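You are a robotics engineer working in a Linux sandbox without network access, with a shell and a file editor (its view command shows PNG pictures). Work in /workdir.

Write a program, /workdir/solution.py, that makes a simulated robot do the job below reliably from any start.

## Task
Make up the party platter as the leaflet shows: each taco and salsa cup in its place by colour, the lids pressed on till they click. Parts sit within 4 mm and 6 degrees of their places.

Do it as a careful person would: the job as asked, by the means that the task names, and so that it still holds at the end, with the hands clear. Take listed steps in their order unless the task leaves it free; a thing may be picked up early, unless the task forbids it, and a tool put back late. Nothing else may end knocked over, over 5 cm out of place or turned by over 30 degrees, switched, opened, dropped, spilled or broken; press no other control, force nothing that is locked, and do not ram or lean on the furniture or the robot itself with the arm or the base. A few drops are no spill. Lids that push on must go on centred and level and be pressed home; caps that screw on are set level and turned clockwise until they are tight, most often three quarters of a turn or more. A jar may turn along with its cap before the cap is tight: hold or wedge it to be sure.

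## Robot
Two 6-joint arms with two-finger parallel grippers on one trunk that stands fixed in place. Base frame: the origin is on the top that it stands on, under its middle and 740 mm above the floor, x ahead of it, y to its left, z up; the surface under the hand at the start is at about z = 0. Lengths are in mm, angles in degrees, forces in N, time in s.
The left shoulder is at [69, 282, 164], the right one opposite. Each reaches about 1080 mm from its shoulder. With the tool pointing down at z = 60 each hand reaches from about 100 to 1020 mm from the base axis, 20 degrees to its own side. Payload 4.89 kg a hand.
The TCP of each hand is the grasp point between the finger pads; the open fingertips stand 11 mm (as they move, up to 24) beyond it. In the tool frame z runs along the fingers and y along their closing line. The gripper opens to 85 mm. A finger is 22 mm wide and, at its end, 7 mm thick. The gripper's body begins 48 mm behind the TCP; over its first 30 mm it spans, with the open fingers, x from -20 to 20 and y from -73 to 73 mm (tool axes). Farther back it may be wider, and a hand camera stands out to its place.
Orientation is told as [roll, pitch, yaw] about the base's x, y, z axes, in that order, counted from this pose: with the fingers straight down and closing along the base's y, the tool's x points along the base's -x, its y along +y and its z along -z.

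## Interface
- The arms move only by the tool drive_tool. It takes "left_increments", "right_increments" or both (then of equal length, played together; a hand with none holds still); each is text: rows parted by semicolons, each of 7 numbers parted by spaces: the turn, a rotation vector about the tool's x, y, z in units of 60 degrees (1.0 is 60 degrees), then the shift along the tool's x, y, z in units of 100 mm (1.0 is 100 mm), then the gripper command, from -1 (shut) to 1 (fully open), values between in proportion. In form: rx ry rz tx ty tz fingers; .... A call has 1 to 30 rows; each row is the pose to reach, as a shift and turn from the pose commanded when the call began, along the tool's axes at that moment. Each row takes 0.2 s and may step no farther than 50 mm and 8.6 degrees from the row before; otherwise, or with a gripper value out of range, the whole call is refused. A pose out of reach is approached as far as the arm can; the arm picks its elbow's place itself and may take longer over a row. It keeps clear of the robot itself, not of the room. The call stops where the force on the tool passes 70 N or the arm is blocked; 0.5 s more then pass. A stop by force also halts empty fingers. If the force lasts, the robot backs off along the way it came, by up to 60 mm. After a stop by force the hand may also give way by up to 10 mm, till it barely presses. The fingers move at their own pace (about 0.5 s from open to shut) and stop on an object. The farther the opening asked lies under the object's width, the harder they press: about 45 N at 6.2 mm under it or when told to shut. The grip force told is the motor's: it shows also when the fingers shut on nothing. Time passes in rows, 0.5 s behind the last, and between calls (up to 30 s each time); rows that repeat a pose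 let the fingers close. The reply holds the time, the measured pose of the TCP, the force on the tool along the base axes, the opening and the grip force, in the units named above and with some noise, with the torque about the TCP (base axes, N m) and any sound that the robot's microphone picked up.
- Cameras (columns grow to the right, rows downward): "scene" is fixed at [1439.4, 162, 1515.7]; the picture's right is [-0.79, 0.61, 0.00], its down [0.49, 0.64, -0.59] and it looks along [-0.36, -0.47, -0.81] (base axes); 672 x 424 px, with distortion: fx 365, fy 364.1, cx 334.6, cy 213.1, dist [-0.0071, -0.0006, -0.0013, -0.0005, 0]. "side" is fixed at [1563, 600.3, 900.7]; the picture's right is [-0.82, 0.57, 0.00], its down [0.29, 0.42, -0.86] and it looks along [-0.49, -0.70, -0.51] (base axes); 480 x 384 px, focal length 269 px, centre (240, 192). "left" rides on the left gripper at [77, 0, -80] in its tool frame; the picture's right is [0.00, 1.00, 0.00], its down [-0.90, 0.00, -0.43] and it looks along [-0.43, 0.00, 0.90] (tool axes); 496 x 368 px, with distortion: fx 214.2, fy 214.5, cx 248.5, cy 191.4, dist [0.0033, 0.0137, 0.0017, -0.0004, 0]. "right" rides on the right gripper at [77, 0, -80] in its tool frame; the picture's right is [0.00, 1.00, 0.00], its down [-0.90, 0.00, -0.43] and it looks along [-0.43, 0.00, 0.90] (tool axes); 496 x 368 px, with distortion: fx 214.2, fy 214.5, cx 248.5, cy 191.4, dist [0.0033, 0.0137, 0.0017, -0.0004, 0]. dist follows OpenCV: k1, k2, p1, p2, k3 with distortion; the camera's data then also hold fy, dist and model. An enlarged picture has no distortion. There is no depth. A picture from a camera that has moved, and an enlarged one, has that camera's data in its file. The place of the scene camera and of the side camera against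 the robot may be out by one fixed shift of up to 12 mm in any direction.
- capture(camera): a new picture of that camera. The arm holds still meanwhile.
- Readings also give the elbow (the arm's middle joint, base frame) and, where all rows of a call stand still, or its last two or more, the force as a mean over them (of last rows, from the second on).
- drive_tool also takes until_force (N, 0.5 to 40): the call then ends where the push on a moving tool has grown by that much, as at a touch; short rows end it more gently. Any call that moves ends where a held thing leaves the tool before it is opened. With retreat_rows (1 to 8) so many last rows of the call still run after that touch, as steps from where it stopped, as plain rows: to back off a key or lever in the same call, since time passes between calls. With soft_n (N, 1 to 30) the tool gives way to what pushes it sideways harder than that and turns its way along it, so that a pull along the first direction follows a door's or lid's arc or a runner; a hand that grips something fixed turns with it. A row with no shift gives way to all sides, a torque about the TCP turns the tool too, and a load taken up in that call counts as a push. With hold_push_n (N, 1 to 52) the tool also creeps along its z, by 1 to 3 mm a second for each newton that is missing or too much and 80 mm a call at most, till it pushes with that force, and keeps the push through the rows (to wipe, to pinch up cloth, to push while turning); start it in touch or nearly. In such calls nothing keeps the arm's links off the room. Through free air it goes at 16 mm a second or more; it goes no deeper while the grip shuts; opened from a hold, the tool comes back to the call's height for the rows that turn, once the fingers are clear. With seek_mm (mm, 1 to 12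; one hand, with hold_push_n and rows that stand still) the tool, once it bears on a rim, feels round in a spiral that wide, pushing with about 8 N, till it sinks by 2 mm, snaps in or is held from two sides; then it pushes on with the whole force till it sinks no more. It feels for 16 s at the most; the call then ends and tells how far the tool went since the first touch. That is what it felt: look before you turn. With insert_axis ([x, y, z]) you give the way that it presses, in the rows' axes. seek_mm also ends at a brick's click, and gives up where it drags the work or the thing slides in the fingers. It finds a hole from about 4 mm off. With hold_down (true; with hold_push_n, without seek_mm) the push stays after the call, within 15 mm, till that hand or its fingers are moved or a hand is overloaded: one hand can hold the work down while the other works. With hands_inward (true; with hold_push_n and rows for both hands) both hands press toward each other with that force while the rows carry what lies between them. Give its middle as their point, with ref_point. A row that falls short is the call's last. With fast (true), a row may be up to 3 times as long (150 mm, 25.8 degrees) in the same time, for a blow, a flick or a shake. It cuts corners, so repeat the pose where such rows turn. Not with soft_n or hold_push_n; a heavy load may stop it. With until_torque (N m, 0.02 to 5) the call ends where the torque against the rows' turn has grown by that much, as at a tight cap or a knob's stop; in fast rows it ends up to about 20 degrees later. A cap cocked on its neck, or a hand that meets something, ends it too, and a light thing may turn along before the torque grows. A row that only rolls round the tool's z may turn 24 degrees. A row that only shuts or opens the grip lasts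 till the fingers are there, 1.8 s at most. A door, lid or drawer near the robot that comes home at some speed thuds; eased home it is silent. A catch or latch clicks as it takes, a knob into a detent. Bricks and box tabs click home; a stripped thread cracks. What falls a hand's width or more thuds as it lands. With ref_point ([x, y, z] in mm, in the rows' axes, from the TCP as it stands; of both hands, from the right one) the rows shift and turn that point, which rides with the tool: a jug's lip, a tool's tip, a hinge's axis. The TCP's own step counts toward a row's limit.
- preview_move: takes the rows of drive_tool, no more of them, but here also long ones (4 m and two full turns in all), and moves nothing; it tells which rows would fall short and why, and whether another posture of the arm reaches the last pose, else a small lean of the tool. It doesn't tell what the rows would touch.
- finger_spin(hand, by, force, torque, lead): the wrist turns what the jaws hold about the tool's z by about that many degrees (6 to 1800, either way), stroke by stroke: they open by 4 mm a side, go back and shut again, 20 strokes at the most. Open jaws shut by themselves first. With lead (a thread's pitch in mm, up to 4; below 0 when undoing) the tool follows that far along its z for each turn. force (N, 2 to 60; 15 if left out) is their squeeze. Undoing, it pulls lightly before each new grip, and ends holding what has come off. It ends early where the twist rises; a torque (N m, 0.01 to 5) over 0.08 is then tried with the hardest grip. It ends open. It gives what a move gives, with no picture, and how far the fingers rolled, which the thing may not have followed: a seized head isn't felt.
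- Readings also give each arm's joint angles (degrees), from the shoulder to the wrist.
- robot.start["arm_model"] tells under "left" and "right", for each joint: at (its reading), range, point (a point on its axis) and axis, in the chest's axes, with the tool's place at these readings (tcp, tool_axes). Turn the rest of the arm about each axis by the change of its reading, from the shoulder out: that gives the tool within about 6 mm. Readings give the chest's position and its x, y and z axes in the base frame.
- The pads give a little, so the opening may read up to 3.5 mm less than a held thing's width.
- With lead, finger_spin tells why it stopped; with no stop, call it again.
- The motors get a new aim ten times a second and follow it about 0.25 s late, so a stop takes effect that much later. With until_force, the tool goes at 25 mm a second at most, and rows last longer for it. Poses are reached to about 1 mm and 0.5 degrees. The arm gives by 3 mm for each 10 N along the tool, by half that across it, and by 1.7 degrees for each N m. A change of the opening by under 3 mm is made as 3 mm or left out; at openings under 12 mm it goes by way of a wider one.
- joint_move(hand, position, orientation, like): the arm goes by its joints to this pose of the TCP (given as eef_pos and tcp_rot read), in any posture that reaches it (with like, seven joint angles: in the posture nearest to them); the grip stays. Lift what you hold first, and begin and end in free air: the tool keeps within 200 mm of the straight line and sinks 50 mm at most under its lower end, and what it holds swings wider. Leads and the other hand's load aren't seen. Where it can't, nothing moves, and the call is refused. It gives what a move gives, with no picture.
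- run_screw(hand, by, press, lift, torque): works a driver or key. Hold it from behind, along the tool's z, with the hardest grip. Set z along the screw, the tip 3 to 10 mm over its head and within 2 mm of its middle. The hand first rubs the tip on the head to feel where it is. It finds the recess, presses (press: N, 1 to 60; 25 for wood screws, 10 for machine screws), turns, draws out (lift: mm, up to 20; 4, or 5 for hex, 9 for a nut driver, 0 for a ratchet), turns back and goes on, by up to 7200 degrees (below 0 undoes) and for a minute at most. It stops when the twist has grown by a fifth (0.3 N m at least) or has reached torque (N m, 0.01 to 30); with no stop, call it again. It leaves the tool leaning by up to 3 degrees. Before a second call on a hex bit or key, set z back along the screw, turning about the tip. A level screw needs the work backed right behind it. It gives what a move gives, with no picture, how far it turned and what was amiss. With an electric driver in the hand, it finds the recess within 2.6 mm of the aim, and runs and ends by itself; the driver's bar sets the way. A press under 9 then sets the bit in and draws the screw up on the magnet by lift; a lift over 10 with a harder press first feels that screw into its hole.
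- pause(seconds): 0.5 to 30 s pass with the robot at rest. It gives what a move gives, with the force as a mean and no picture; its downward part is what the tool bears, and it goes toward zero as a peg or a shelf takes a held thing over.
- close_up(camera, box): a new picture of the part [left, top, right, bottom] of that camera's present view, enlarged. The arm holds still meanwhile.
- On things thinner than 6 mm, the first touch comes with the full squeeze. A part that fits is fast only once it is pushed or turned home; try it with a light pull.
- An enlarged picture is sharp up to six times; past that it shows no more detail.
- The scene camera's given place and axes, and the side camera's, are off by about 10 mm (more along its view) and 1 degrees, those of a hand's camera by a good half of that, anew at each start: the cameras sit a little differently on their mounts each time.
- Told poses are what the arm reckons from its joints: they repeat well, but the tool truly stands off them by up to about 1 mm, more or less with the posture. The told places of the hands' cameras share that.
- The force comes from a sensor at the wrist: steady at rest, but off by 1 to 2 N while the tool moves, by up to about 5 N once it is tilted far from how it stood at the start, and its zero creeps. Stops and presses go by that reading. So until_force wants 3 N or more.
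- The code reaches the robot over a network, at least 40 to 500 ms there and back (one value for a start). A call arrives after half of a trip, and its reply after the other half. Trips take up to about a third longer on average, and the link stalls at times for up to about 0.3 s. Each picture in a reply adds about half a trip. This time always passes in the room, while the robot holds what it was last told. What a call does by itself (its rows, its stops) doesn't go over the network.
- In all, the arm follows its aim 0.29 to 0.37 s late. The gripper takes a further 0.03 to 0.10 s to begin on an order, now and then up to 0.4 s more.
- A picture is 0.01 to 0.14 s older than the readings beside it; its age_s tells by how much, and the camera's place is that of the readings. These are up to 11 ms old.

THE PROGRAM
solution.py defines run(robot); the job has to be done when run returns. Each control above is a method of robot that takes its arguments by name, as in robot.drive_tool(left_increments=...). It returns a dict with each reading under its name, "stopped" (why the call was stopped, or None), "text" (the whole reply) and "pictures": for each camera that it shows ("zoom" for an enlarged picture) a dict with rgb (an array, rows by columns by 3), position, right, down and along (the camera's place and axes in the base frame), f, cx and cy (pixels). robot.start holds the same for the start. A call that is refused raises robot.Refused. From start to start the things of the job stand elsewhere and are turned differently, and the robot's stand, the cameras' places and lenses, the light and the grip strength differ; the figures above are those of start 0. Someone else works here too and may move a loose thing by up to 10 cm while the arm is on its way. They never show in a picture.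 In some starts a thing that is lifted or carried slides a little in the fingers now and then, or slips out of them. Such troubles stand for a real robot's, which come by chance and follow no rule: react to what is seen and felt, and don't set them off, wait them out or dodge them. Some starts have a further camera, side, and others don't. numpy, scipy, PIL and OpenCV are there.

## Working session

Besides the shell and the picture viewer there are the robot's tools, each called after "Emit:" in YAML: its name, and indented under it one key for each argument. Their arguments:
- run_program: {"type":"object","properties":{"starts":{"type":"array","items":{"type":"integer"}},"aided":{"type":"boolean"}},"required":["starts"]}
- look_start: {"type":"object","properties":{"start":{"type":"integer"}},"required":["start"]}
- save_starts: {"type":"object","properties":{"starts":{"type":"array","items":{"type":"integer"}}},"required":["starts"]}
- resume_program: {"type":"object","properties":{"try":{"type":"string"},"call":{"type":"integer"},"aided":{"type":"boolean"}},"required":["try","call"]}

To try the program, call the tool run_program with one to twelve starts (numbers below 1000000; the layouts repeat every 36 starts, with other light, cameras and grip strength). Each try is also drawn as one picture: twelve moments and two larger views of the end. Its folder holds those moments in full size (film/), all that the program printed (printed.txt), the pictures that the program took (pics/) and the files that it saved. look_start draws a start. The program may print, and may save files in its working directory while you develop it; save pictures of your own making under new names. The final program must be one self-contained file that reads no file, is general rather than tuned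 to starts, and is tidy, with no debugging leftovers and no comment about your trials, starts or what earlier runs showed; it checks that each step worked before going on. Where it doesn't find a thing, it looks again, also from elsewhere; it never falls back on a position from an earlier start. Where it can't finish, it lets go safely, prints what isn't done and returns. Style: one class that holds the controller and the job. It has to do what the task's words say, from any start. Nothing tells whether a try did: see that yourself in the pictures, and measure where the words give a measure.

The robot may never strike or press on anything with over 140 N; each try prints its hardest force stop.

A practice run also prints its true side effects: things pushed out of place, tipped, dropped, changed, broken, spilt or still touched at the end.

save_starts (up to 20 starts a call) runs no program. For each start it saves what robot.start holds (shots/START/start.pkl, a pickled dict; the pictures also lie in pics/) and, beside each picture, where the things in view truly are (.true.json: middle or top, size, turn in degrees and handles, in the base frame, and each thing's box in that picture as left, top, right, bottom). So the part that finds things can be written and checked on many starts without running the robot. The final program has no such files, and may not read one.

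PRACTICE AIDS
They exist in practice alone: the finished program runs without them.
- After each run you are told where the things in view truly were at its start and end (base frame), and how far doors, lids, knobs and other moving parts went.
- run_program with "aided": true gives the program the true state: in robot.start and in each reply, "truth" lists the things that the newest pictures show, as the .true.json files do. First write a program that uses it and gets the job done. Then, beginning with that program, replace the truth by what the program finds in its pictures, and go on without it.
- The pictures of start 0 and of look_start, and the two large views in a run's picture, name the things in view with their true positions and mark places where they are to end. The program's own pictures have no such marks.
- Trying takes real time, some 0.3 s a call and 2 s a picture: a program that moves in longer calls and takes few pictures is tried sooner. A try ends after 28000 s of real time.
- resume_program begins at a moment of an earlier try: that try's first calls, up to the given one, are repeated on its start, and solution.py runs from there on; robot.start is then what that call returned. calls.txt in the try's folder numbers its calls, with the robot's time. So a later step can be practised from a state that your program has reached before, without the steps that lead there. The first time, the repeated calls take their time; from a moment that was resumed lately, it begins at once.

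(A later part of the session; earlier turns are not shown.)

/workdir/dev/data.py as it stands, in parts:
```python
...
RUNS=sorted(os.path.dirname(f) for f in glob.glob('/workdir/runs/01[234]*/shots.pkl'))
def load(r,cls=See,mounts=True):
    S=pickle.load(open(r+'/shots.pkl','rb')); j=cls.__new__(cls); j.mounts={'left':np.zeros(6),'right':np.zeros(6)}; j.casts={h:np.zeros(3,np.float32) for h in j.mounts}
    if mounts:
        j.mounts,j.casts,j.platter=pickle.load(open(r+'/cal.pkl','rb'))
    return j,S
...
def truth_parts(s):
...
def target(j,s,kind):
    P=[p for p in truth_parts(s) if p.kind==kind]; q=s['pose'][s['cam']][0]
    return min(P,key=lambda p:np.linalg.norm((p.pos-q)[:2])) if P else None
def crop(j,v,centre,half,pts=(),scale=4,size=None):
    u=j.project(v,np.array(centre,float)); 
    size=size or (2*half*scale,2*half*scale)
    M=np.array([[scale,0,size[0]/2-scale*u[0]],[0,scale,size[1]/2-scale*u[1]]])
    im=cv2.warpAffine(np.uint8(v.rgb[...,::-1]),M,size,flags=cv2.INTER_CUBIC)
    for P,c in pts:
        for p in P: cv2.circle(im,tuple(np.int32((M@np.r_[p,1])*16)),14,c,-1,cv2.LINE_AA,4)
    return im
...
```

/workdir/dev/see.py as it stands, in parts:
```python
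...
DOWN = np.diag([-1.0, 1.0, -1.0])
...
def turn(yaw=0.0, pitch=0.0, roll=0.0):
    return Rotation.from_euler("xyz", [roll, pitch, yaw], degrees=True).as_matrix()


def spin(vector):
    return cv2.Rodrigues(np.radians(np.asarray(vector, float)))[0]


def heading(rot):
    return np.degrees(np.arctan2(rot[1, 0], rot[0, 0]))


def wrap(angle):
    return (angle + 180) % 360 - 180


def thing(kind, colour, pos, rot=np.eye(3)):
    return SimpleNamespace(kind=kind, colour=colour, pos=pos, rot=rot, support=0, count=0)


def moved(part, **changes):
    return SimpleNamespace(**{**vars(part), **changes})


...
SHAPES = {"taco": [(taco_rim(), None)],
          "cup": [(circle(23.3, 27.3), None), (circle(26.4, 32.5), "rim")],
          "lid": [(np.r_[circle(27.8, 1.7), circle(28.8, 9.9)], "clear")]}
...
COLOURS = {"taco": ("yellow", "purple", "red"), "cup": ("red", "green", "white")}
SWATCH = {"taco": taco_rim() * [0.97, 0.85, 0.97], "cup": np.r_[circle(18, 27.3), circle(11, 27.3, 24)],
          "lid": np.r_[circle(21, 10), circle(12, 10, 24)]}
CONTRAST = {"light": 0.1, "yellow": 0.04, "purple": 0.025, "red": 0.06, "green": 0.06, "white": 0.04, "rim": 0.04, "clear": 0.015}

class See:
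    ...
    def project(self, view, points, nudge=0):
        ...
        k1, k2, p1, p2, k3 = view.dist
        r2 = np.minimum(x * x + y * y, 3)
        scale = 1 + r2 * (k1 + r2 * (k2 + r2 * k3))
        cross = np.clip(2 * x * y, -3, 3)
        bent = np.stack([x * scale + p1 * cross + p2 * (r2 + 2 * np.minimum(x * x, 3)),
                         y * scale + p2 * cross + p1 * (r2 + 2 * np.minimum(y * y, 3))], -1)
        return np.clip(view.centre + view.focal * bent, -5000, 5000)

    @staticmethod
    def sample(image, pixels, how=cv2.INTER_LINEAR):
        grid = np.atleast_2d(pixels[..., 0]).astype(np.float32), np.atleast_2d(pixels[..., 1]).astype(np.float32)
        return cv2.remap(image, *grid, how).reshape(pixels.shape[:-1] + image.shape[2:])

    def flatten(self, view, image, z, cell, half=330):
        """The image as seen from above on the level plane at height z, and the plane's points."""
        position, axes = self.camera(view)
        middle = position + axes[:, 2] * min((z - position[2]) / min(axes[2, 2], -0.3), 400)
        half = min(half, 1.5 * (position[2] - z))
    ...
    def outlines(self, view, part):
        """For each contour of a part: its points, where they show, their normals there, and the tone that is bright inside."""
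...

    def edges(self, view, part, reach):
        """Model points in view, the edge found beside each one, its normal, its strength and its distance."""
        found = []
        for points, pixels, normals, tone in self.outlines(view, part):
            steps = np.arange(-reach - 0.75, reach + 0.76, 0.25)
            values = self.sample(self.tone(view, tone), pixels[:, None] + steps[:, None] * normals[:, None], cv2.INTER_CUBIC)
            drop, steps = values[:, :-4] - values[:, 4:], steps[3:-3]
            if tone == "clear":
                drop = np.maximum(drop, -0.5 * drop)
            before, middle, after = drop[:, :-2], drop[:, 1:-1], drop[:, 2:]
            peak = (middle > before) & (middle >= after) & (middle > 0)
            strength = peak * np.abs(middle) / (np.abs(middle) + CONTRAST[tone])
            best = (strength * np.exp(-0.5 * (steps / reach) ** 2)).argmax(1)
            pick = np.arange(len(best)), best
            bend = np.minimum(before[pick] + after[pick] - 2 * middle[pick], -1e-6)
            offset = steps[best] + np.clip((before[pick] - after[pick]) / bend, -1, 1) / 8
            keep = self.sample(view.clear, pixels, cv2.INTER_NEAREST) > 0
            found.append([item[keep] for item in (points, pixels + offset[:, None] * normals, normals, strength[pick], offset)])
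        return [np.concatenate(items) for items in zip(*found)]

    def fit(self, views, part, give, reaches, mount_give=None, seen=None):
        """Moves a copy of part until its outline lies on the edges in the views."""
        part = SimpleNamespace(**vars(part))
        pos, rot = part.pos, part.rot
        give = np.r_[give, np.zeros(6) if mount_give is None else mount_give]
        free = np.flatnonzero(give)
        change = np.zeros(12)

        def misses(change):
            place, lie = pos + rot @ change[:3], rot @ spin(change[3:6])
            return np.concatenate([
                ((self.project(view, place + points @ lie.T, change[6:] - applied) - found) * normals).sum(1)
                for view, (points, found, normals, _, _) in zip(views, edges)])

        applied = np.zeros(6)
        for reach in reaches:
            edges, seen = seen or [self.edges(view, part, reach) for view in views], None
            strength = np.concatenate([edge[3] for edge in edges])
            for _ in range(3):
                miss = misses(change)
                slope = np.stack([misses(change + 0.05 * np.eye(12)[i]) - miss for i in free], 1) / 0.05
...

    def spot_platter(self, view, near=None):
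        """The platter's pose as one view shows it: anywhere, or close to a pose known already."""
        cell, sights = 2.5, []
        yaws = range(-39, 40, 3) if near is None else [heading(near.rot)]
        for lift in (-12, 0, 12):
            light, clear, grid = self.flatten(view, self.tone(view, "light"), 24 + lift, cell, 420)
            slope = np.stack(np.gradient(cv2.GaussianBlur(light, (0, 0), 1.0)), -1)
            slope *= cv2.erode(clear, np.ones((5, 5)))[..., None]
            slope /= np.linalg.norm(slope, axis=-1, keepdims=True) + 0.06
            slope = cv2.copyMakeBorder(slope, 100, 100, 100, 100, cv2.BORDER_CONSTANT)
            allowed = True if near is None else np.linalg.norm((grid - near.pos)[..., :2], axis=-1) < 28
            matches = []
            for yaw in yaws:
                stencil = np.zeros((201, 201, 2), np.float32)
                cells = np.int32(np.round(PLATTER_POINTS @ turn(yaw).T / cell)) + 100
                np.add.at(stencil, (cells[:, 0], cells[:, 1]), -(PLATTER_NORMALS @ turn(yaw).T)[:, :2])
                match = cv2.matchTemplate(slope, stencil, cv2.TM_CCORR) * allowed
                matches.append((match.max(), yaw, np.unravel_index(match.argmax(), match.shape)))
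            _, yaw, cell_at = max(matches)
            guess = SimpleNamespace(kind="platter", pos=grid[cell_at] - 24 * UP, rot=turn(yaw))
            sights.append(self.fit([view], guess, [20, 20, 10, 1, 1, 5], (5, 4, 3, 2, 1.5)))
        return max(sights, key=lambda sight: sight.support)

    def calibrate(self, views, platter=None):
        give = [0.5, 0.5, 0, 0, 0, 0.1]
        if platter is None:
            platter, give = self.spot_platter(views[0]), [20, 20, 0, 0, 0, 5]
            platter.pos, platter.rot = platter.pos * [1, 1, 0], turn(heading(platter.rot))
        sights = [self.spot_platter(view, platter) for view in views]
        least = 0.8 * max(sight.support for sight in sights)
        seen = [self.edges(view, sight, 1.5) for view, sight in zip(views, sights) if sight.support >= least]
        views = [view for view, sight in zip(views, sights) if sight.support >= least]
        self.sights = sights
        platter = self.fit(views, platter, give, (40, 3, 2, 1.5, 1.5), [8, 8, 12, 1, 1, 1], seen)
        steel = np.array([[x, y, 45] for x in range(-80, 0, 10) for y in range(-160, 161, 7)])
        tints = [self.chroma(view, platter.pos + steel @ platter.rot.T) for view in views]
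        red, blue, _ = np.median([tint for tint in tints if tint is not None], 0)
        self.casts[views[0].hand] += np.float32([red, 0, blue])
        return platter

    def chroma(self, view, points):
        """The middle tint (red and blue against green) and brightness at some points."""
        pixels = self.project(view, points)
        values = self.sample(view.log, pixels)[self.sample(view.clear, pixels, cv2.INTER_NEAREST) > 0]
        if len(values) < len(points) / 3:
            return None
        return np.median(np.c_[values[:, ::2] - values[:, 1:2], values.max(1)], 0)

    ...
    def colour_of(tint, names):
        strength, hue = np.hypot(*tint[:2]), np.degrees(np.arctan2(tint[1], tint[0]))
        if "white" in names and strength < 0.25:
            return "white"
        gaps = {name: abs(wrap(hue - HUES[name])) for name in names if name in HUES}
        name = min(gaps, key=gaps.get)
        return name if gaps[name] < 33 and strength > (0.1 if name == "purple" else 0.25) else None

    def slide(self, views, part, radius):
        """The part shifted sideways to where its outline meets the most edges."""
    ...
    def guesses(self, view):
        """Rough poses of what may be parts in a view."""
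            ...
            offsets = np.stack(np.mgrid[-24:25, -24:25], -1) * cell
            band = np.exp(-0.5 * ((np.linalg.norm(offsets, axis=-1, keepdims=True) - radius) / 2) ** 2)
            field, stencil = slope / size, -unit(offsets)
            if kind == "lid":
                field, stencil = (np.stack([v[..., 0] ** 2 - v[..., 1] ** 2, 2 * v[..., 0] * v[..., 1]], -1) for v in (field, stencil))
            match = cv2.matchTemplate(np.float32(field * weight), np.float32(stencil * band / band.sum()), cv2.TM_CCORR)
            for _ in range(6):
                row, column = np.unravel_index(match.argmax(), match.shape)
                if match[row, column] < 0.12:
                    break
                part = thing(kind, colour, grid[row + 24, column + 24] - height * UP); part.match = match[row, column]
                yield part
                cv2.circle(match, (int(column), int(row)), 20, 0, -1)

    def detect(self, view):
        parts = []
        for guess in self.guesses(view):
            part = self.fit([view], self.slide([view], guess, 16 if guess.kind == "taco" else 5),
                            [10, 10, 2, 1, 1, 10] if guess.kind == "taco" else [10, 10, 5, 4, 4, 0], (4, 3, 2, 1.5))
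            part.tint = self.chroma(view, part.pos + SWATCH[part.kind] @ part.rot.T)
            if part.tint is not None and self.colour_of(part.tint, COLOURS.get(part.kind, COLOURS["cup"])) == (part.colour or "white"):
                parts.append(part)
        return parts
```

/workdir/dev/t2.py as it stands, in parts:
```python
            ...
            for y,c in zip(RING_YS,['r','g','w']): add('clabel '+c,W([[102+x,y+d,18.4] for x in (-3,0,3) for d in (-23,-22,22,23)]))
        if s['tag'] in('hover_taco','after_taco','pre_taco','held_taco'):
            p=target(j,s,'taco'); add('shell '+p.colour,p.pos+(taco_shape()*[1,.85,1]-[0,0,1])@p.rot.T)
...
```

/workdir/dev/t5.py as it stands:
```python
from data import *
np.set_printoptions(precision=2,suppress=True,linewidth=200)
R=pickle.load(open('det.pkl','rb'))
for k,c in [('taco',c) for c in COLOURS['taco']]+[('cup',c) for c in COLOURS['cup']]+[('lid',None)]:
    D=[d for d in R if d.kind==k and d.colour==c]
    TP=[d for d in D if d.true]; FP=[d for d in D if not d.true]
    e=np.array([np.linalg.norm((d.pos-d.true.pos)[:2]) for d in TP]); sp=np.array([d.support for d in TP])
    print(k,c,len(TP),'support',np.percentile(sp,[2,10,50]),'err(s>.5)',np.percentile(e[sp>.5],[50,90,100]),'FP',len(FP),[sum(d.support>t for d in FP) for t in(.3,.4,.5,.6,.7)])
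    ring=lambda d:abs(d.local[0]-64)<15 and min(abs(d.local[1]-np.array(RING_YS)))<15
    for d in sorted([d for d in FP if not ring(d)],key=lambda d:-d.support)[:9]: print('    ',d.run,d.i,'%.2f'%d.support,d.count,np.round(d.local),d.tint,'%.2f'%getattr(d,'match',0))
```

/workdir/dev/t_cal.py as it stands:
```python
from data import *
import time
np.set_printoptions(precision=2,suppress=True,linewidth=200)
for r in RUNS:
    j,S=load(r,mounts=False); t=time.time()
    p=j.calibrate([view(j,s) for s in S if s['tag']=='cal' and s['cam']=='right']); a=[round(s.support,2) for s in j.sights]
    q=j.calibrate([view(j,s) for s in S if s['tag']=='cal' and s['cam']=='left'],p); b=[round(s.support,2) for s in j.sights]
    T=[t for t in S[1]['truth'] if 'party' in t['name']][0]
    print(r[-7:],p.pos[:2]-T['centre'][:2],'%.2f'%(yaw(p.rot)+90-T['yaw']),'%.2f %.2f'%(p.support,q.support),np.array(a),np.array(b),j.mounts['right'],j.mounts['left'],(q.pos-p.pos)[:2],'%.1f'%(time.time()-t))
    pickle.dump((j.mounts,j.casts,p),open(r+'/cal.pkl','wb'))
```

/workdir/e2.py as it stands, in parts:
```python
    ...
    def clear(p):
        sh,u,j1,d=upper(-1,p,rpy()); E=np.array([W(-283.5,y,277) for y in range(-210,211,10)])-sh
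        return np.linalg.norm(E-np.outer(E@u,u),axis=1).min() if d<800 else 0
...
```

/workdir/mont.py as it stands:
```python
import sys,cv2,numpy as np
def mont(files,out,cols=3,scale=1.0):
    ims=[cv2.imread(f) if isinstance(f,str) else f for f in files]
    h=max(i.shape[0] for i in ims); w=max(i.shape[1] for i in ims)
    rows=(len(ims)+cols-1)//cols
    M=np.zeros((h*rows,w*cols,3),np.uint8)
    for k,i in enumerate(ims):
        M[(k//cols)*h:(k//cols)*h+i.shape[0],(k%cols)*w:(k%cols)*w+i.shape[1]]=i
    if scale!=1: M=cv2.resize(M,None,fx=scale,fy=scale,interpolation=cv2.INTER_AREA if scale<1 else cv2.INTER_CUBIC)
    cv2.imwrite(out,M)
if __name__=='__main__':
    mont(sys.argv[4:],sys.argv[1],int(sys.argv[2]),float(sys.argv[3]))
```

View /workdir/v/a.png

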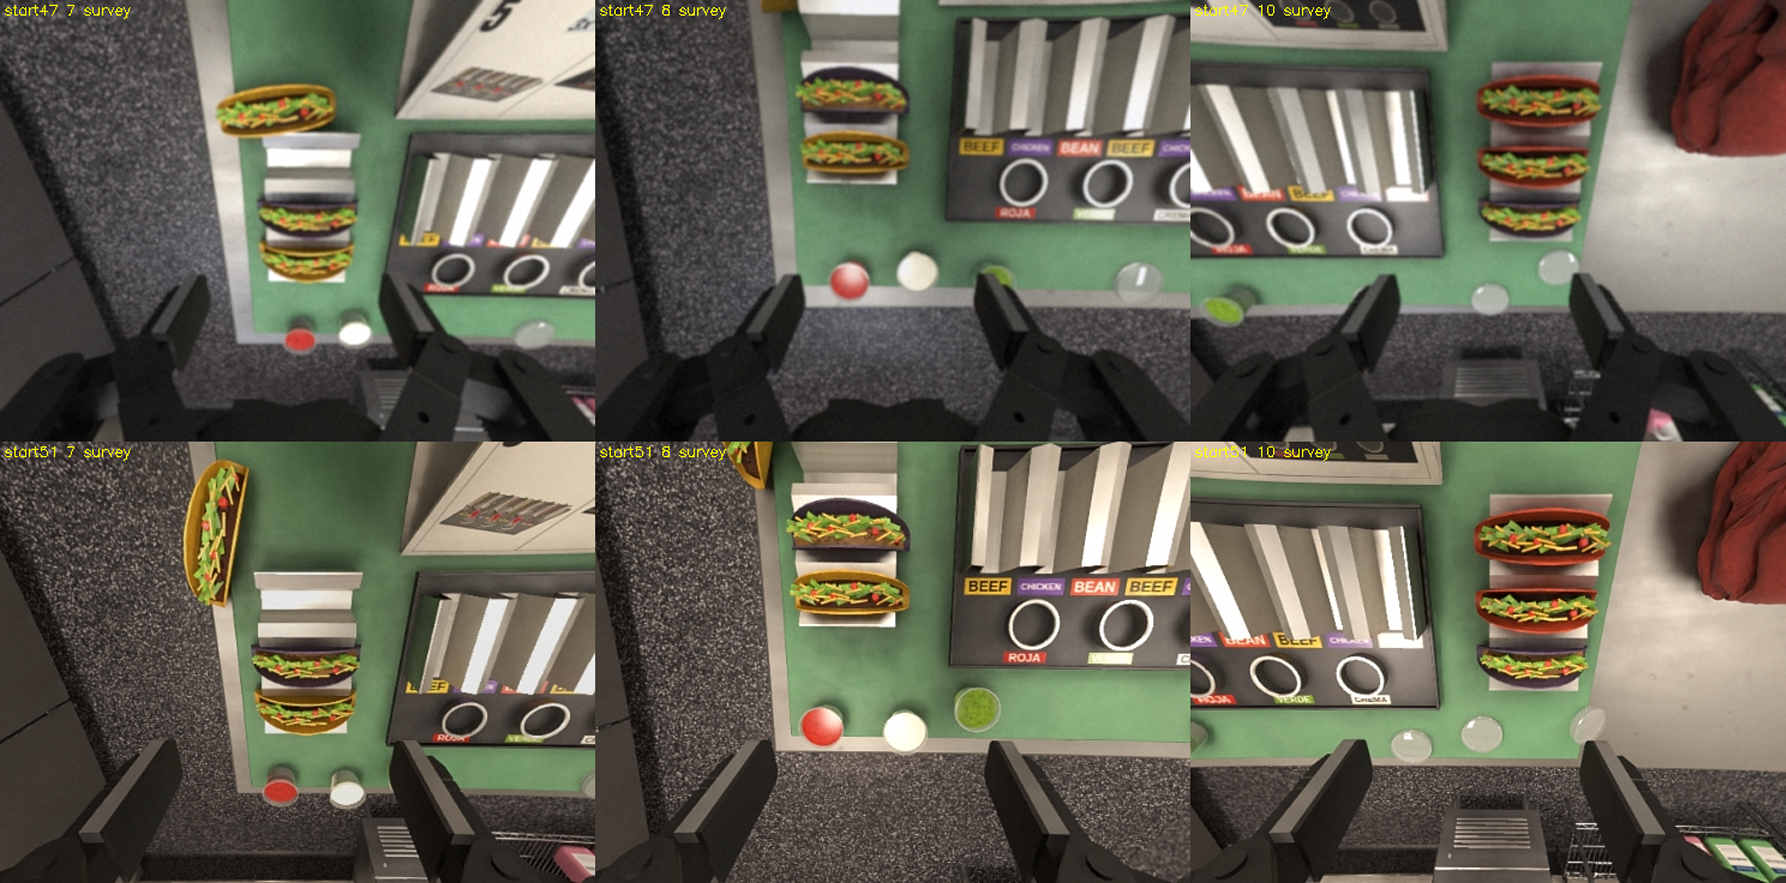

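```bash
cd /workdir/dev && python3 - <<'E'
s=open('see.py').read()
i=s.index('    def edges(self'); k=s.index('    def spot_platter(self')
s=s[:i]+'''    def edges(self, view, part, reach):
        """Model points in view, the edge found beside each one, its normal, its strength and its distance."""
        found = []
        for points, pixels, normals, tone in self.outlines(view, part):
            steps = np.arange(-reach - 0.75, reach + 0.76, 0.25)
            line, along = pixels[:, None] + steps[:, None] * normals[:, None], normals[:, None, ::-1] * [1, -1]
            left, centre, right = self.sample(self.tone(view, tone), np.concatenate([line - along, line, line + along]),
                                              cv2.INTER_CUBIC).reshape(3, *line.shape[:2])
            values = (left + centre + right) / 3
            drop, steps = values[:, :-4] - values[:, 4:], steps[3:-3]
            straight = np.exp(-((left - right)[:, 3:-3] / (0.9 * np.abs(drop[:, 1:-1]) + 1e-6)) ** 2)
            if tone == "clear":
                drop = np.maximum(drop, -0.5 * drop)
            before, middle, after = drop[:, :-2], drop[:, 1:-1], drop[:, 2:]
            peak = (middle > before) & (middle >= after) & (middle > 0)
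            strength = peak * straight * np.abs(middle) / (np.abs(middle) + CONTRAST[tone])
            best = (strength * np.exp(-0.5 * (steps / reach) ** 2)).argmax(1)
            pick = np.arange(len(best)), best
            bend = np.minimum(before[pick] + after[pick] - 2 * middle[pick], -1e-6)
            offset = steps[best] + np.clip((before[pick] - after[pick]) / bend, -1, 1) / 8
            keep = self.sample(view.clear, pixels, cv2.INTER_NEAREST) > 0
            found.append([item[keep] for item in (points, pixels + offset[:, None] * normals, normals, strength[pick], offset)])
        return [np.concatenate(items) for items in zip(*found)]

    def support(self, view, part):
        """The share of a part's outline that a view bears out."""
        *_, strength, offset = self.edges(view, part, 2)
        return (np.minimum(1.8 * strength, 1) * np.exp(-offset ** 2)).sum() / max(len(offset), LEAST_POINTS[part.kind])

    def fit(self, views, part, give, reaches, mount_give=None, seen=None):
        """Moves a copy of part until its outline lies on the edges in the views."""
        pos, rot = part.pos, part.rot
        give = np.r_[give, np.zeros(6) if mount_give is None else mount_give]
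        free = np.flatnonzero(give)
        change = np.zeros(12)

        def misses(change):
            place, lie = pos + rot @ change[:3], rot @ spin(change[3:6])
            return np.concatenate([
                ((self.project(view, place + points @ lie.T, change[6:] - applied) - found) * normals).sum(1)
                for view, (points, found, normals, _, _) in zip(views, edges)])

        applied = np.zeros(6)
        for reach in reaches:
            edges, seen = seen or [self.edges(view, part, reach) for view in views], None
            strength = np.concatenate([edge[3] for edge in edges])
            miss = misses(change)
            slope = np.stack([misses(change + 0.05 * np.eye(12)[i]) - miss for i in free], 1) / 0.05
            for _ in range(4):
                weight = strength ** 2 / (1 + (miss / (0.15 + 0.25 * reach)) ** 2)
                prior = give[free] ** -2.0
                step = np.linalg.solve(slope.T @ (weight[:, None] * slope) + np.diag(prior),
                                       slope.T @ (weight * miss) + prior * change[free])
                change[free] -= step
                miss = miss - slope @ step
            part = moved(part, pos=pos + rot @ change[:3], rot=rot @ spin(change[3:6]))
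            if mount_give is not None:
                self.mounts[views[0].hand] += change[6:] - applied
                applied = change[6:].copy()
        return moved(part, support=np.mean(sorted(self.support(view, part) for view in views)[-2:]))

'''+s[k:]
s=s.replace('CONTRAST = {','LEAST_POINTS = {"platter": 150, "taco": 100, "cup": 100, "lid": 52}\nCONTRAST = {')
s=s.replace(', support=0, count=0)',', support=0)')
i=s.index('    def detect(self')
s=s[:i]+'''    def showing(self, views, part):
        """The views in which most of a part is in the clear."""
        points = part.pos + SWATCH[part.kind] @ part.rot.T
        return [view for view in views if self.sample(view.clear, self.project(view, points), cv2.INTER_NEAREST).mean() > 0.6]

    def detect(self, views):
        parts = []
        for view in views:
            for guess in self.guesses(view):
                give = [10, 10, 3, 1, 1, 10] if guess.kind == "taco" else [10, 10, 5, 4, 4, 0]
                part = self.fit([view], self.slide([view], guess, 16 if guess.kind == "taco" else 5), give, (4, 3, 2, 1.5))
                tint = self.chroma(view, part.pos + SWATCH[part.kind] @ part.rot.T)
                if part.support < 0.3 or tint is None or self.colour_of(tint, COLOURS.get(part.kind, COLOURS["cup"])) != (part.colour or "white"):
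                    continue
                shown = self.showing(views, part)
                single = part.support
                if len(shown) > 1:
                    part = self.fit(shown, part, give, (4, 3, 2, 1.5))
                part.tint, part.single, part.n = tint, single, len(shown)
                parts.append(part)
        return parts
'''
s=s.replace('if match[row, column] < 0.12:','if match[row, column] < 0.22:')
open('see.py','w').write(s)
E
python3 t_cal.py | cut -c1-100 | head -4
cat > t4.py <<'E'
from data import *
import time,collections
np.set_printoptions(precision=2,suppress=True,linewidth=200)
R=[]
for r in RUNS:
    j,S=load(r); t=time.time()
    T={}
    sv=[(i,s) for i,s in enumerate(S) if s['tag'] in('cal','survey')]
    for i,s in sv:
        for p in truth_parts(s): T[tuple(np.round(p.centre/8))+(p.kind,)]=p
    for d in j.detect([view(j,s) for i,s in sv if s['tag']=='survey' or i==1]):
            m=[p for p in T.values() if p.kind==d.kind and p.colour==d.colour and np.linalg.norm((p.pos-d.pos)[:2])<20]
            d.run=r[-7:]; d.true=m[0] if m else None; d.local=(d.pos-j.platter.pos)@j.platter.rot
            R.append(d)
    best={k:max([d.support for d in R if d.run==r[-7:] and d.true is not None and np.linalg.norm(d.true.pos-p.pos)<10] or [0]) for k,p in T.items()}
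    print(r[-7:],'%.1f'%(time.time()-t),' '.join('%s%.2f'%(T[k].kind[0],b) for k,b in sorted(best.items(),key=lambda kv:(kv[0][-1],kv[1]))))
pickle.dump(R,open('det.pkl','wb'))
E
python3 t4.py; sed -i "s/d.run,d.i,'%.2f'%d.support,d.count/d.run,d.n,'%.2f %.2f'%(d.support,d.single)/; s/\[sum(d.support>t for d in FP)/[int(sum(d.support>t for d in FP))/; s/\[:9\]/[:6]/" t5.py; python3 t5.py
```

```text
_start2 [ 0.25 -0.65] -0.12 0.84 0.77 [0.74 0.83 0.84 0.83 0.84] [0.74 0.8  0.61] [-3.09  1.31  4.17
_start6 [ 0.63 -1.28] -0.20 0.83 0.82 [0.72 0.81 0.86 0.8  0.83] [0.79 0.85 0.56] [ 0.22 -2.37 -6.15
_start0 [-0.09 -0.2 ] -0.15 0.75 0.84 [0.6  0.71 0.78 0.69 0.71] [0.86 0.85 0.76] [-3.1   1.08 -3.66
start10 [0.24 0.18] 0.08 0.87 0.81 [0.76 0.85 0.9  0.87 0.88] [0.76 0.86 0.75] [ 2.22 -2.39 -9.5  -0
_start2 3.6 c0.71 c0.77 c0.79 l0.76 l0.80 l0.80 t0.00 t0.60 t0.63 t0.64 t0.67 t0.70
_start6 3.6 c0.58 c0.60 c0.80 l0.82 l0.83 l0.86 t0.50 t0.54 t0.57 t0.57 t0.64 t0.67
_start0 3.7 c0.56 c0.60 c0.80 l0.88 l0.89 l0.94 t0.43 t0.54 t0.64 t0.64 t0.72 t0.85
start10 3.9 c0.39 c0.65 c0.67 l0.64 l0.73 l0.91 t0.61 t0.63 t0.64 t0.65 t0.70 t0.79
start12 3.6 c0.59 c0.60 c0.80 l0.68 l0.74 l0.95 t0.00 t0.57 t0.57 t0.64 t0.67 t0.72
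start17 3.6 c0.60 c0.66 c0.81 l0.83 l0.86 l0.95 t0.00 t0.55 t0.61 t0.61 t0.62 t0.69
start18 3.7 c0.63 c0.66 c0.83 l0.88 l0.89 l0.90 t0.60 t0.60 t0.62 t0.73 t0.78 t0.81
_start4 3.5 c0.54 c0.64 c0.81 l0.77 l0.80 l0.84 t0.00 t0.59 t0.63 t0.64 t0.74 t0.84
start37 3.8 c0.58 c0.79 c0.80 l0.79 l0.80 l0.88 t0.58 t0.59 t0.59 t0.60 t0.61 t0.61
start39 3.3 c0.54 c0.72 c0.77 l0.68 l0.78 l0.78 t0.00 t0.46 t0.59 t0.65 t0.66 t0.84
start41 3.2 c0.66 c0.66 c0.73 l0.69 l0.77 l0.88 t0.00 t0.66 t0.66 t0.67 t0.67 t0.68
start43 3.6 c0.49 c0.71 c0.79 l0.72 l0.83 l0.85 t0.46 t0.59 t0.62 t0.64 t0.69 t0.84
start45 3.6 c0.53 c0.73 c0.81 l0.70 l0.88 l0.89 t0.60 t0.61 t0.61 t0.63 t0.65 t0.73
start47 3.6 c0.43 c0.58 c0.73 l0.74 l0.75 l0.82 t0.00 t0.00 t0.54 t0.63 t0.67 t0.79
start49 3.6 c0.49 c0.56 c0.77 l0.74 l0.77 l0.79 t0.00 t0.48 t0.56 t0.58 t0.65 t0.69
start51 3.5 c0.66 c0.77 c0.79 l0.58 l0.83 l0.88 t0.00 t0.61 t0.68 t0.70 t0.79 t0.84
start55 3.6 c0.57 c0.70 c0.80 l0.56 l0.88 l0.90 t0.56 t0.59 t0.59 t0.62 t0.66 t0.66
start56 3.6 c0.64 c0.80 c0.83 l0.82 l0.88 l0.89 t0.57 t0.59 t0.63 t0.68 t0.70 t0.76
taco yellow 66 support [0.28 0.44 0.58] err(s>.5) [1.81 3.61 4.52] FP 9 [6, 0, 0, 0, 0]
     _start2 5 0.36 0.46 [ 39. 293.   6.] [ 0.1  -0.27  4.9 ] 0.00
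     start12 2 0.36 0.31 [ -84. -285.   13.] [ 0.2  -0.45  4.75] 0.00
     start49 4 0.34 0.36 [ 37. 317.  12.] [ 0.11 -0.29  4.68] 0.00
     start12 4 0.33 0.34 [-84. 285.  10.] [ 0.17 -0.22  4.72] 0.00
     _start6 5 0.32 0.30 [-83. 276.  10.] [ 0.2  -0.21  4.48] 0.00
     start56 4 0.30 0.34 [ 37. 320.   9.] [ 0.15 -0.25  4.61] 0.00
taco purple 60 support [0.42 0.54 0.63] err(s>.5) [0.62 1.09 4.25] FP 0 [0, 0, 0, 0, 0]
taco red 108 support [0.51 0.57 0.65] err(s>.5) [0.8  1.52 2.03] FP 0 [0, 0, 0, 0, 0]
cup red 36 support [0.56 0.58 0.65] err(s>.5) [1.9  3.17 3.92] FP 0 [0, 0, 0, 0, 0]
cup green 50 support [0.42 0.49 0.6 ] err(s>.5) [0.73 1.88 4.21] FP 0 [0, 0, 0, 0, 0]
cup white 68 support [0.39 0.73 0.79] err(s>.5) [1.3  3.32 3.51] FP 160 [101, 11, 0, 0, 0]
     start18 6 0.47 0.69 [153. 233.   5.] [-0.08  0.02  5.03] 0.38
     start55 6 0.45 0.66 [133. 243.   7.] [-0.07  0.02  5.17] 0.36
     start37 6 0.45 0.64 [153. 234.   5.] [-0.06  0.01  5.2 ] 0.37
     start17 6 0.44 0.64 [111. 228.   9.] [-0.07  0.02  5.37] 0.40
     _start0 6 0.44 0.63 [116. 315.   4.] [-0.07  0.02  5.45] 0.36
     start10 6 0.43 0.61 [110. 224.   7.] [-0.06  0.03  5.24] 0.35
lid None 181 support [0.57 0.69 0.83] err(s>.5) [1.14 1.87 2.97] FP 433 [398, 352, 307, 250, 123]
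     start43 5 0.74 0.95 [ 125. -245.    6.] [-0.05  0.04  5.6 ] 0.85
     _start2 4 0.74 0.96 [ 168. -244.    8.] [-0.06  0.04  5.53] 0.82
     start12 4 0.74 0.97 [ 168. -245.    9.] [-0.08  0.09  5.56] 0.82
     _start6 4 0.73 0.93 [ 169. -244.    6.] [-0.04  0.    5.55] 0.83
     start17 5 0.70 0.92 [ 164. -258.    8.] [-0.06  0.07  5.65] 0.86
     start18 4 0.69 0.94 [ 169. -243.    6.] [-0.07  0.03  5.57] 0.81
```

```bash
cd /workdir/dev && python3 - <<'E'
s=open('see.py').read()
i=s.index('    def chroma(self'); k=s.index('    @staticmethod\n    def colour_of')
s=s[:i]+'''    def tint(self, view, pixels):
        """The middle tint (red and blue against green) and brightness at some pixels; None if they are hidden."""
        values = self.sample(view.log, pixels)[self.sample(view.clear, pixels, cv2.INTER_NEAREST) > 0]
        if len(values) < len(pixels) / 2:
            return None
        return np.median(np.c_[values[:, ::2] - values[:, 1:2], values.max(1)], 0)

    def swatch(self, view, part):
        """The tint of a part just inside its outline."""
        _, pixels, normals, _ = next(self.outlines(view, part))
        depth = (2.5 if part.kind == "taco" else 7) * view.focal[0] / np.linalg.norm(part.pos - view.position)
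        return self.tint(view, pixels - depth * normals)

'''+s[k:]
s=s.replace("self.chroma(view, platter.pos + steel @ platter.rot.T)","self.tint(view, self.project(view, platter.pos + steel @ platter.rot.T))")
s=s.replace("self.chroma(view, part.pos + SWATCH[part.kind] @ part.rot.T)","self.swatch(view, part)")
i=s.index('SWATCH = {'); k=s.index('LEAST_POINTS = ')
s=s[:i]+s[k:]
s=s.replace("points = part.pos + SWATCH[part.kind] @ part.rot.T","points = part.pos + SHAPES[part.kind][0][0] @ part.rot.T")
open('see.py','w').write(s)
E
cat > t6.py <<'E'
from data import *
import see,sys,collections
np.set_printoptions(precision=2,suppress=True,linewidth=200)
rng=np.random.default_rng(0)
for a in sys.argv[2:]: exec(a)
E=collections.defaultdict(list)
for r in RUNS:
    j,S=load(r)
    for i,s in enumerate(S):
        if '_' not in s['tag'] or s['tag'].startswith('hover2'): continue
        when,k=s['tag'].split('_')
        if k not in sys.argv[1]: continue
        p=target(j,s,k); tool=s['pose'][s['cam']]
        if not p or np.linalg.norm((p.pos-tool[0])[:2])>6 or p.tilt>5: continue
        v=view(j,s)
        if when=='held':
            g=moved(p,pos=p.pos+rng.uniform(-1,1,3)*[2.5,1,2.5]); f=j.fit([v],g,[3,3,3,1,3,2] if k=='taco' else [3,3,3,2,2,0],(4,3,2,1.5,1.5))
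        else:
            g=moved(p,pos=p.pos+np.r_[rng.uniform(-6,6,2),0],rot=p.rot@turn(rng.uniform(-5,5)))
            f=j.fit([v],j.slide([v],g,10),[10,10,.5,.5,.5,10] if k=='taco' else [10,10,.5,.5,.5,0],(4,3,2,1.5))
        e=(f.pos-p.pos)@turn(heading(tool[1]@DOWN))
        E[k,when,p.colour if k!='lid' else ('cup' if s['cam']=='right' and when in('held','after') else 'steel' if p.pos[2]<5 else 'board')].append(np.r_[e,wrap(heading(f.rot)-heading(p.rot)) if k=='taco' else 0,f.support,int(r.split('start')[1]),i])
for k in sorted(E):
    A=np.array(E[k]); w=np.abs(A[:,:2]-A[:,:2].mean(0)).max(1).argmax()
    print('%-28s'%str(k),len(A),'mean',A[:,:4].mean(0),'sd',A[:,:4].std(0),'max',abs(A[:,:4]).max(0),'sup',np.percentile(A[:,4],[0,10,50]),A[w,5:])
E
python3 t6.py taco,cup,lid
```

```text
('cup', 'after', 'green')    18 mean [-0.12  0.08 -0.08  0.  ] sd [0.59 0.54 0.06 0.  ] max [1.06 1.01 0.19 0.  ] sup [0.59 0.68 0.76] [43. 49.]
('cup', 'after', 'red')      18 mean [-0.15 -0.01 -0.06  0.  ] sd [0.62 0.34 0.07 0.  ] max [1.71 0.96 0.21 0.  ] sup [0.66 0.73 0.81] [43. 44.]
('cup', 'after', 'white')    17 mean [-0.11  0.08  0.12  0.  ] sd [0.59 0.53 0.06 0.  ] max [1.71 0.87 0.24 0.  ] sup [0.49 0.56 0.65] [ 4. 54.]
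('cup', 'held', 'green')     18 mean [ 0.34  0.12 -0.49  0.  ] sd [0.59 0.48 0.54 0.  ] max [1.27 1.46 1.41 0.  ] sup [0.48 0.51 0.56] [43. 48.]
('cup', 'held', 'red')       18 mean [ 0.45  0.13 -0.52  0.  ] sd [0.67 0.56 0.49 0.  ] max [1.62 1.22 1.33 0.  ] sup [0.49 0.54 0.58] [ 4. 43.]
('cup', 'held', 'white')     17 mean [-0.43  0.24  1.    0.  ] sd [1.08 0.47 0.48 0.  ] max [3.15 1.7  2.17 0.  ] sup [0.18 0.61 0.68] [17. 53.]
('cup', 'hover', 'green')    20 mean [-0.35 -0.03 -0.05  0.  ] sd [0.55 0.5  0.06 0.  ] max [1.42 1.04 0.16 0.  ] sup [0.58 0.69 0.76] [47. 45.]
('cup', 'hover', 'red')      19 mean [-0.38  0.14 -0.02  0.  ] sd [0.68 0.43 0.06 0.  ] max [1.62 1.06 0.16 0.  ] sup [0.56 0.72 0.85] [47. 40.]
('cup', 'hover', 'white')    19 mean [-0.13  0.12  0.03  0.  ] sd [0.5  0.42 0.07 0.  ] max [1.16 0.93 0.18 0.  ] sup [0.5  0.58 0.69] [43. 50.]
('cup', 'pre', 'green')      18 mean [-0.35  0.24 -0.23  0.  ] sd [0.58 0.52 0.13 0.  ] max [1.21 1.3  0.43 0.  ] sup [0.57 0.59 0.66] [49. 50.]
('cup', 'pre', 'red')        18 mean [-0.51  0.28 -0.22  0.  ] sd [0.63 0.42 0.11 0.  ] max [1.53 0.91 0.39 0.  ] sup [0.59 0.62 0.69] [43. 42.]
('cup', 'pre', 'white')      17 mean [-0.42  0.18  0.12  0.  ] sd [0.55 0.37 0.08 0.  ] max [1.44 0.86 0.24 0.  ] sup [0.57 0.59 0.64] [43. 52.]
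('lid', 'after', 'board')    34 mean [-0.05 -0.23 -0.1   0.  ] sd [0.46 0.49 0.09 0.  ] max [1.13 1.34 0.26 0.  ] sup [0.66 0.69 0.76] [45. 68.]
('lid', 'after', 'cup')      51 mean [-1.01  0.27  0.03  0.  ] sd [1.43 0.66 0.09 0.  ] max [3.68 1.6  0.24 0.  ] sup [0.29 0.55 0.69] [ 6. 67.]
('lid', 'held', 'board')     31 mean [-0.18 -0.14  0.19  0.  ] sd [1.55 0.45 1.76 0.  ] max [3.12 1.34 4.1  0.  ] sup [0.46 0.62 0.71] [49. 83.]
('lid', 'held', 'cup')       51 mean [ 0.06  0.18 -0.37  0.  ] sd [1.89 0.61 1.75 0.  ] max [3.53 1.6  4.67 0.  ] sup [0.57 0.63 0.71] [18. 61.]
('lid', 'hover', 'board')    86 mean [-0.25 -0.09 -0.1   0.  ] sd [0.66 0.49 0.11 0.  ] max [1.98 1.36 0.29 0.  ] sup [0.61 0.67 0.79] [ 4. 70.]
('lid', 'hover', 'steel')    4 mean [-0.47 -0.47 -0.16  0.  ] sd [1.02 0.43 0.03 0.  ] max [1.51 1.14 0.2  0.  ] sup [0.55 0.57 0.65] [17. 76.]
('lid', 'pre', 'board')      83 mean [-0.54  0.17  0.38  0.  ] sd [1.1  0.56 0.23 0.  ] max [6.   1.58 0.88 0.  ] sup [0.36 0.79 0.86] [49. 65.]
('lid', 'pre', 'steel')      4 mean [-0.06  0.23  0.14  0.  ] sd [0.33 0.68 0.26 0.  ] max [0.47 1.37 0.49 0.  ] sup [0.85 0.86 0.9 ] [43. 74.]
('taco', 'after', 'purple')  37 mean [-2.38  0.11  0.07 -0.02] sd [2.94 0.81 0.07 1.16] max [8.14 2.08 0.24 3.09] sup [0.35 0.37 0.45] [ 0. 23.]
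('taco', 'after', 'red')     36 mean [-2.32  0.1   0.03 -0.33] sd [1.17 1.23 0.06 1.28] max [5.48 2.28 0.15 3.01] sup [0.37 0.44 0.56] [41. 39.]
('taco', 'after', 'yellow')  36 mean [-0.82 -0.29  0.1  -0.33] sd [1.52 1.6  0.07 1.18] max [4.42 2.94 0.21 3.99] sup [0.42 0.53 0.61] [43. 31.]
('taco', 'held', 'purple')   36 mean [-0.35  0.12  1.14 -0.1 ] sd [0.91 0.52 1.41 0.62] max [2.3  1.63 3.56 1.23] sup [0.32 0.38 0.47] [41. 34.]
('taco', 'held', 'red')      36 mean [-0.92 -0.01  1.17 -0.06] sd [1.   0.55 2.16 0.99] max [3.14 1.13 5.07 2.14] sup [0.36 0.4  0.48] [17. 38.]
('taco', 'held', 'yellow')   35 mean [-0.15  0.45  0.59  0.15] sd [1.04 0.6  1.91 0.97] max [2.   1.59 4.5  2.11] sup [0.26 0.38 0.46] [12. 30.]
('taco', 'hover', 'purple')  36 mean [-0.95  0.03  0.12 -0.04] sd [0.51 0.79 0.06 0.45] max [1.84 1.71 0.25 0.85] sup [0.36 0.47 0.52] [10. 20.]
('taco', 'hover', 'red')     36 mean [-0.88  0.11  0.08 -0.33] sd [0.68 1.17 0.05 0.81] max [2.63 1.96 0.23 1.81] sup [0.42 0.53 0.62] [10. 24.]
('taco', 'hover', 'yellow')  36 mean [-0.79  0.48  0.1   0.13] sd [0.68 1.61 0.06 0.99] max [2.62 3.55 0.22 1.73] sup [0.49 0.56 0.61] [47. 16.]
('taco', 'pre', 'purple')    36 mean [-1.21  0.19  0.18 -0.15] sd [1.65 0.84 0.12 1.21] max [4.32 2.4  0.42 3.03] sup [0.25 0.34 0.42] [51. 21.]
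('taco', 'pre', 'red')       36 mean [-0.83  0.22  0.2  -0.4 ] sd [0.79 1.11 0.19 1.8 ] max [2.05 3.22 0.71 4.74] sup [0.25 0.39 0.47] [55. 37.]
('taco', 'pre', 'yellow')    36 mean [-0.82  0.59  0.    0.11] sd [1.34 1.28 0.2  1.48] max [2.93 2.98 0.5  4.18] sup [0.23 0.38 0.49] [12. 17.]
```

```bash
cd /workdir/dev && cat > t7.py <<'E'
from data import *
import see,sys,collections
np.set_printoptions(precision=1,suppress=True,linewidth=200)
for a in sys.argv[1:]: exec(a)
E=collections.defaultdict(list)
for r in RUNS:
    j,S=load(r)
    for i,s in enumerate(S):
        if s['tag'] not in('hover_taco','pre_taco','after_taco'): continue
        p=target(j,s,'taco'); v=view(j,s)
        P,f,n,st,off=j.edges(v,p,4); mm=off*np.linalg.norm(p.pos+P@p.rot.T-v.position,axis=1)/214
        sx=(P@p.rot.T@turn(heading(s['pose'][s['cam']][1]@DOWN)))[:,0]
        for a,b,c in zip(sx,mm,st): E[s['tag'],p.colour].append((a,b,c))
bins=[-66,-64,-58,-45,-25,0,20,35,45,52,66]
print(bins)
for k in sorted(E):
    A=np.array(E[k]); d=np.digitize(A[:,0],bins)
    print('%-26s'%str(k),np.array([np.median(A[(d==b)&(A[:,2]>.3),1]) if ((d==b)&(A[:,2]>.3)).sum()>5 else np.nan for b in range(1,len(bins))]),np.array([10*A[d==b,2].mean() if (d==b).any() else np.nan for b in range(1,len(bins))]))
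E
python3 t7.py
cat > t1.py <<'E'
from data import *
ims=[]
for r,ix in [(RUNS[2],(16,20,23)),(RUNS[13],(16,20,23))]:
    j,S=load(r)
    for i in ix:
        s=S[i]; v=view(j,s); p=target(j,s,'taco')
        P,f,n,st,off=j.edges(v,p,4)
        ims.append(crop(j,v,p.pos+[0,0,22],0,[(f-off[:,None]*n,(255,255,0)),(f[st>.3],(0,0,255))],scale=4,size=(240,620)))
        t=j.tone(v,p.colour); v.rgb=np.repeat(np.clip(128+t*(300 if p.colour=='purple' else 180),0,255)[...,None],3,2)
        ims.append(crop(j,v,p.pos+[0,0,22],0,[],scale=4,size=(240,620)))
mont(ims,'/workdir/v/a.png',6)
E
python3 t1.py
```

```text
[-66, -64, -58, -45, -25, 0, 20, 35, 45, 52, 66]
('after_taco', 'purple')   [0.8 0.9 1.3 1.3 1.1 0.7 0.4 0.4 0.6 1.1] [5.3 5.2 5.  5.8 5.7 6.2 6.6 6.5 4.5 0.8]
('after_taco', 'red')      [1.8 0.7 0.3 0.5 0.8 0.6 0.5 0.3 0.7 1.2] [6.8 6.4 6.6 6.8 6.9 7.2 7.7 7.7 6.6 1.8]
('after_taco', 'yellow')   [ 0.6  0.4 -0.3 -0.9 -1.3 -1.4 -1.  -0.3  0.1  0.9] [6.9 6.8 7.6 7.7 7.7 7.8 7.8 7.8 7.2 3.5]
('hover_taco', 'purple')   [0.3 0.8 1.1 0.9 1.1 0.7 0.1 0.  0.1 0.4] [7.1 6.5 7.  6.1 5.7 5.9 6.3 5.6 3.6 1.6]
('hover_taco', 'red')      [ 0.8  1.1  1.2  0.3 -0.2  0.4  0.2  0.1  0.3  0.6] [7.4 7.  7.6 7.  6.9 7.1 7.7 7.9 7.4 2.4]
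('hover_taco', 'yellow')   [ 1.   0.7 -0.2 -0.9 -1.3 -1.3 -0.9 -0.4  0.1  0.6] [7.  7.  7.9 8.  7.9 8.  7.9 8.  7.7 3.6]
('pre_taco', 'purple')     [ 0.4  1.   1.2  1.   0.8  0.4  0.6  0.7 -0.1  nan] [7.1 6.5 6.4 5.6 5.6 6.1 6.  3.1 1.6 nan]
('pre_taco', 'red')        [0.8 1.3 0.9 0.6 0.8 0.6 0.9 1.  0.8 nan] [7.3 6.4 6.5 6.3 7.  7.5 7.4 3.4 1.9 nan]
('pre_taco', 'yellow')     [ 1.   0.9  0.2 -0.2  0.1  0.2  0.3  1.   1.5  nan] [6.8 6.9 7.4 7.4 7.4 7.5 7.2 4.1 2.2 nan]
```

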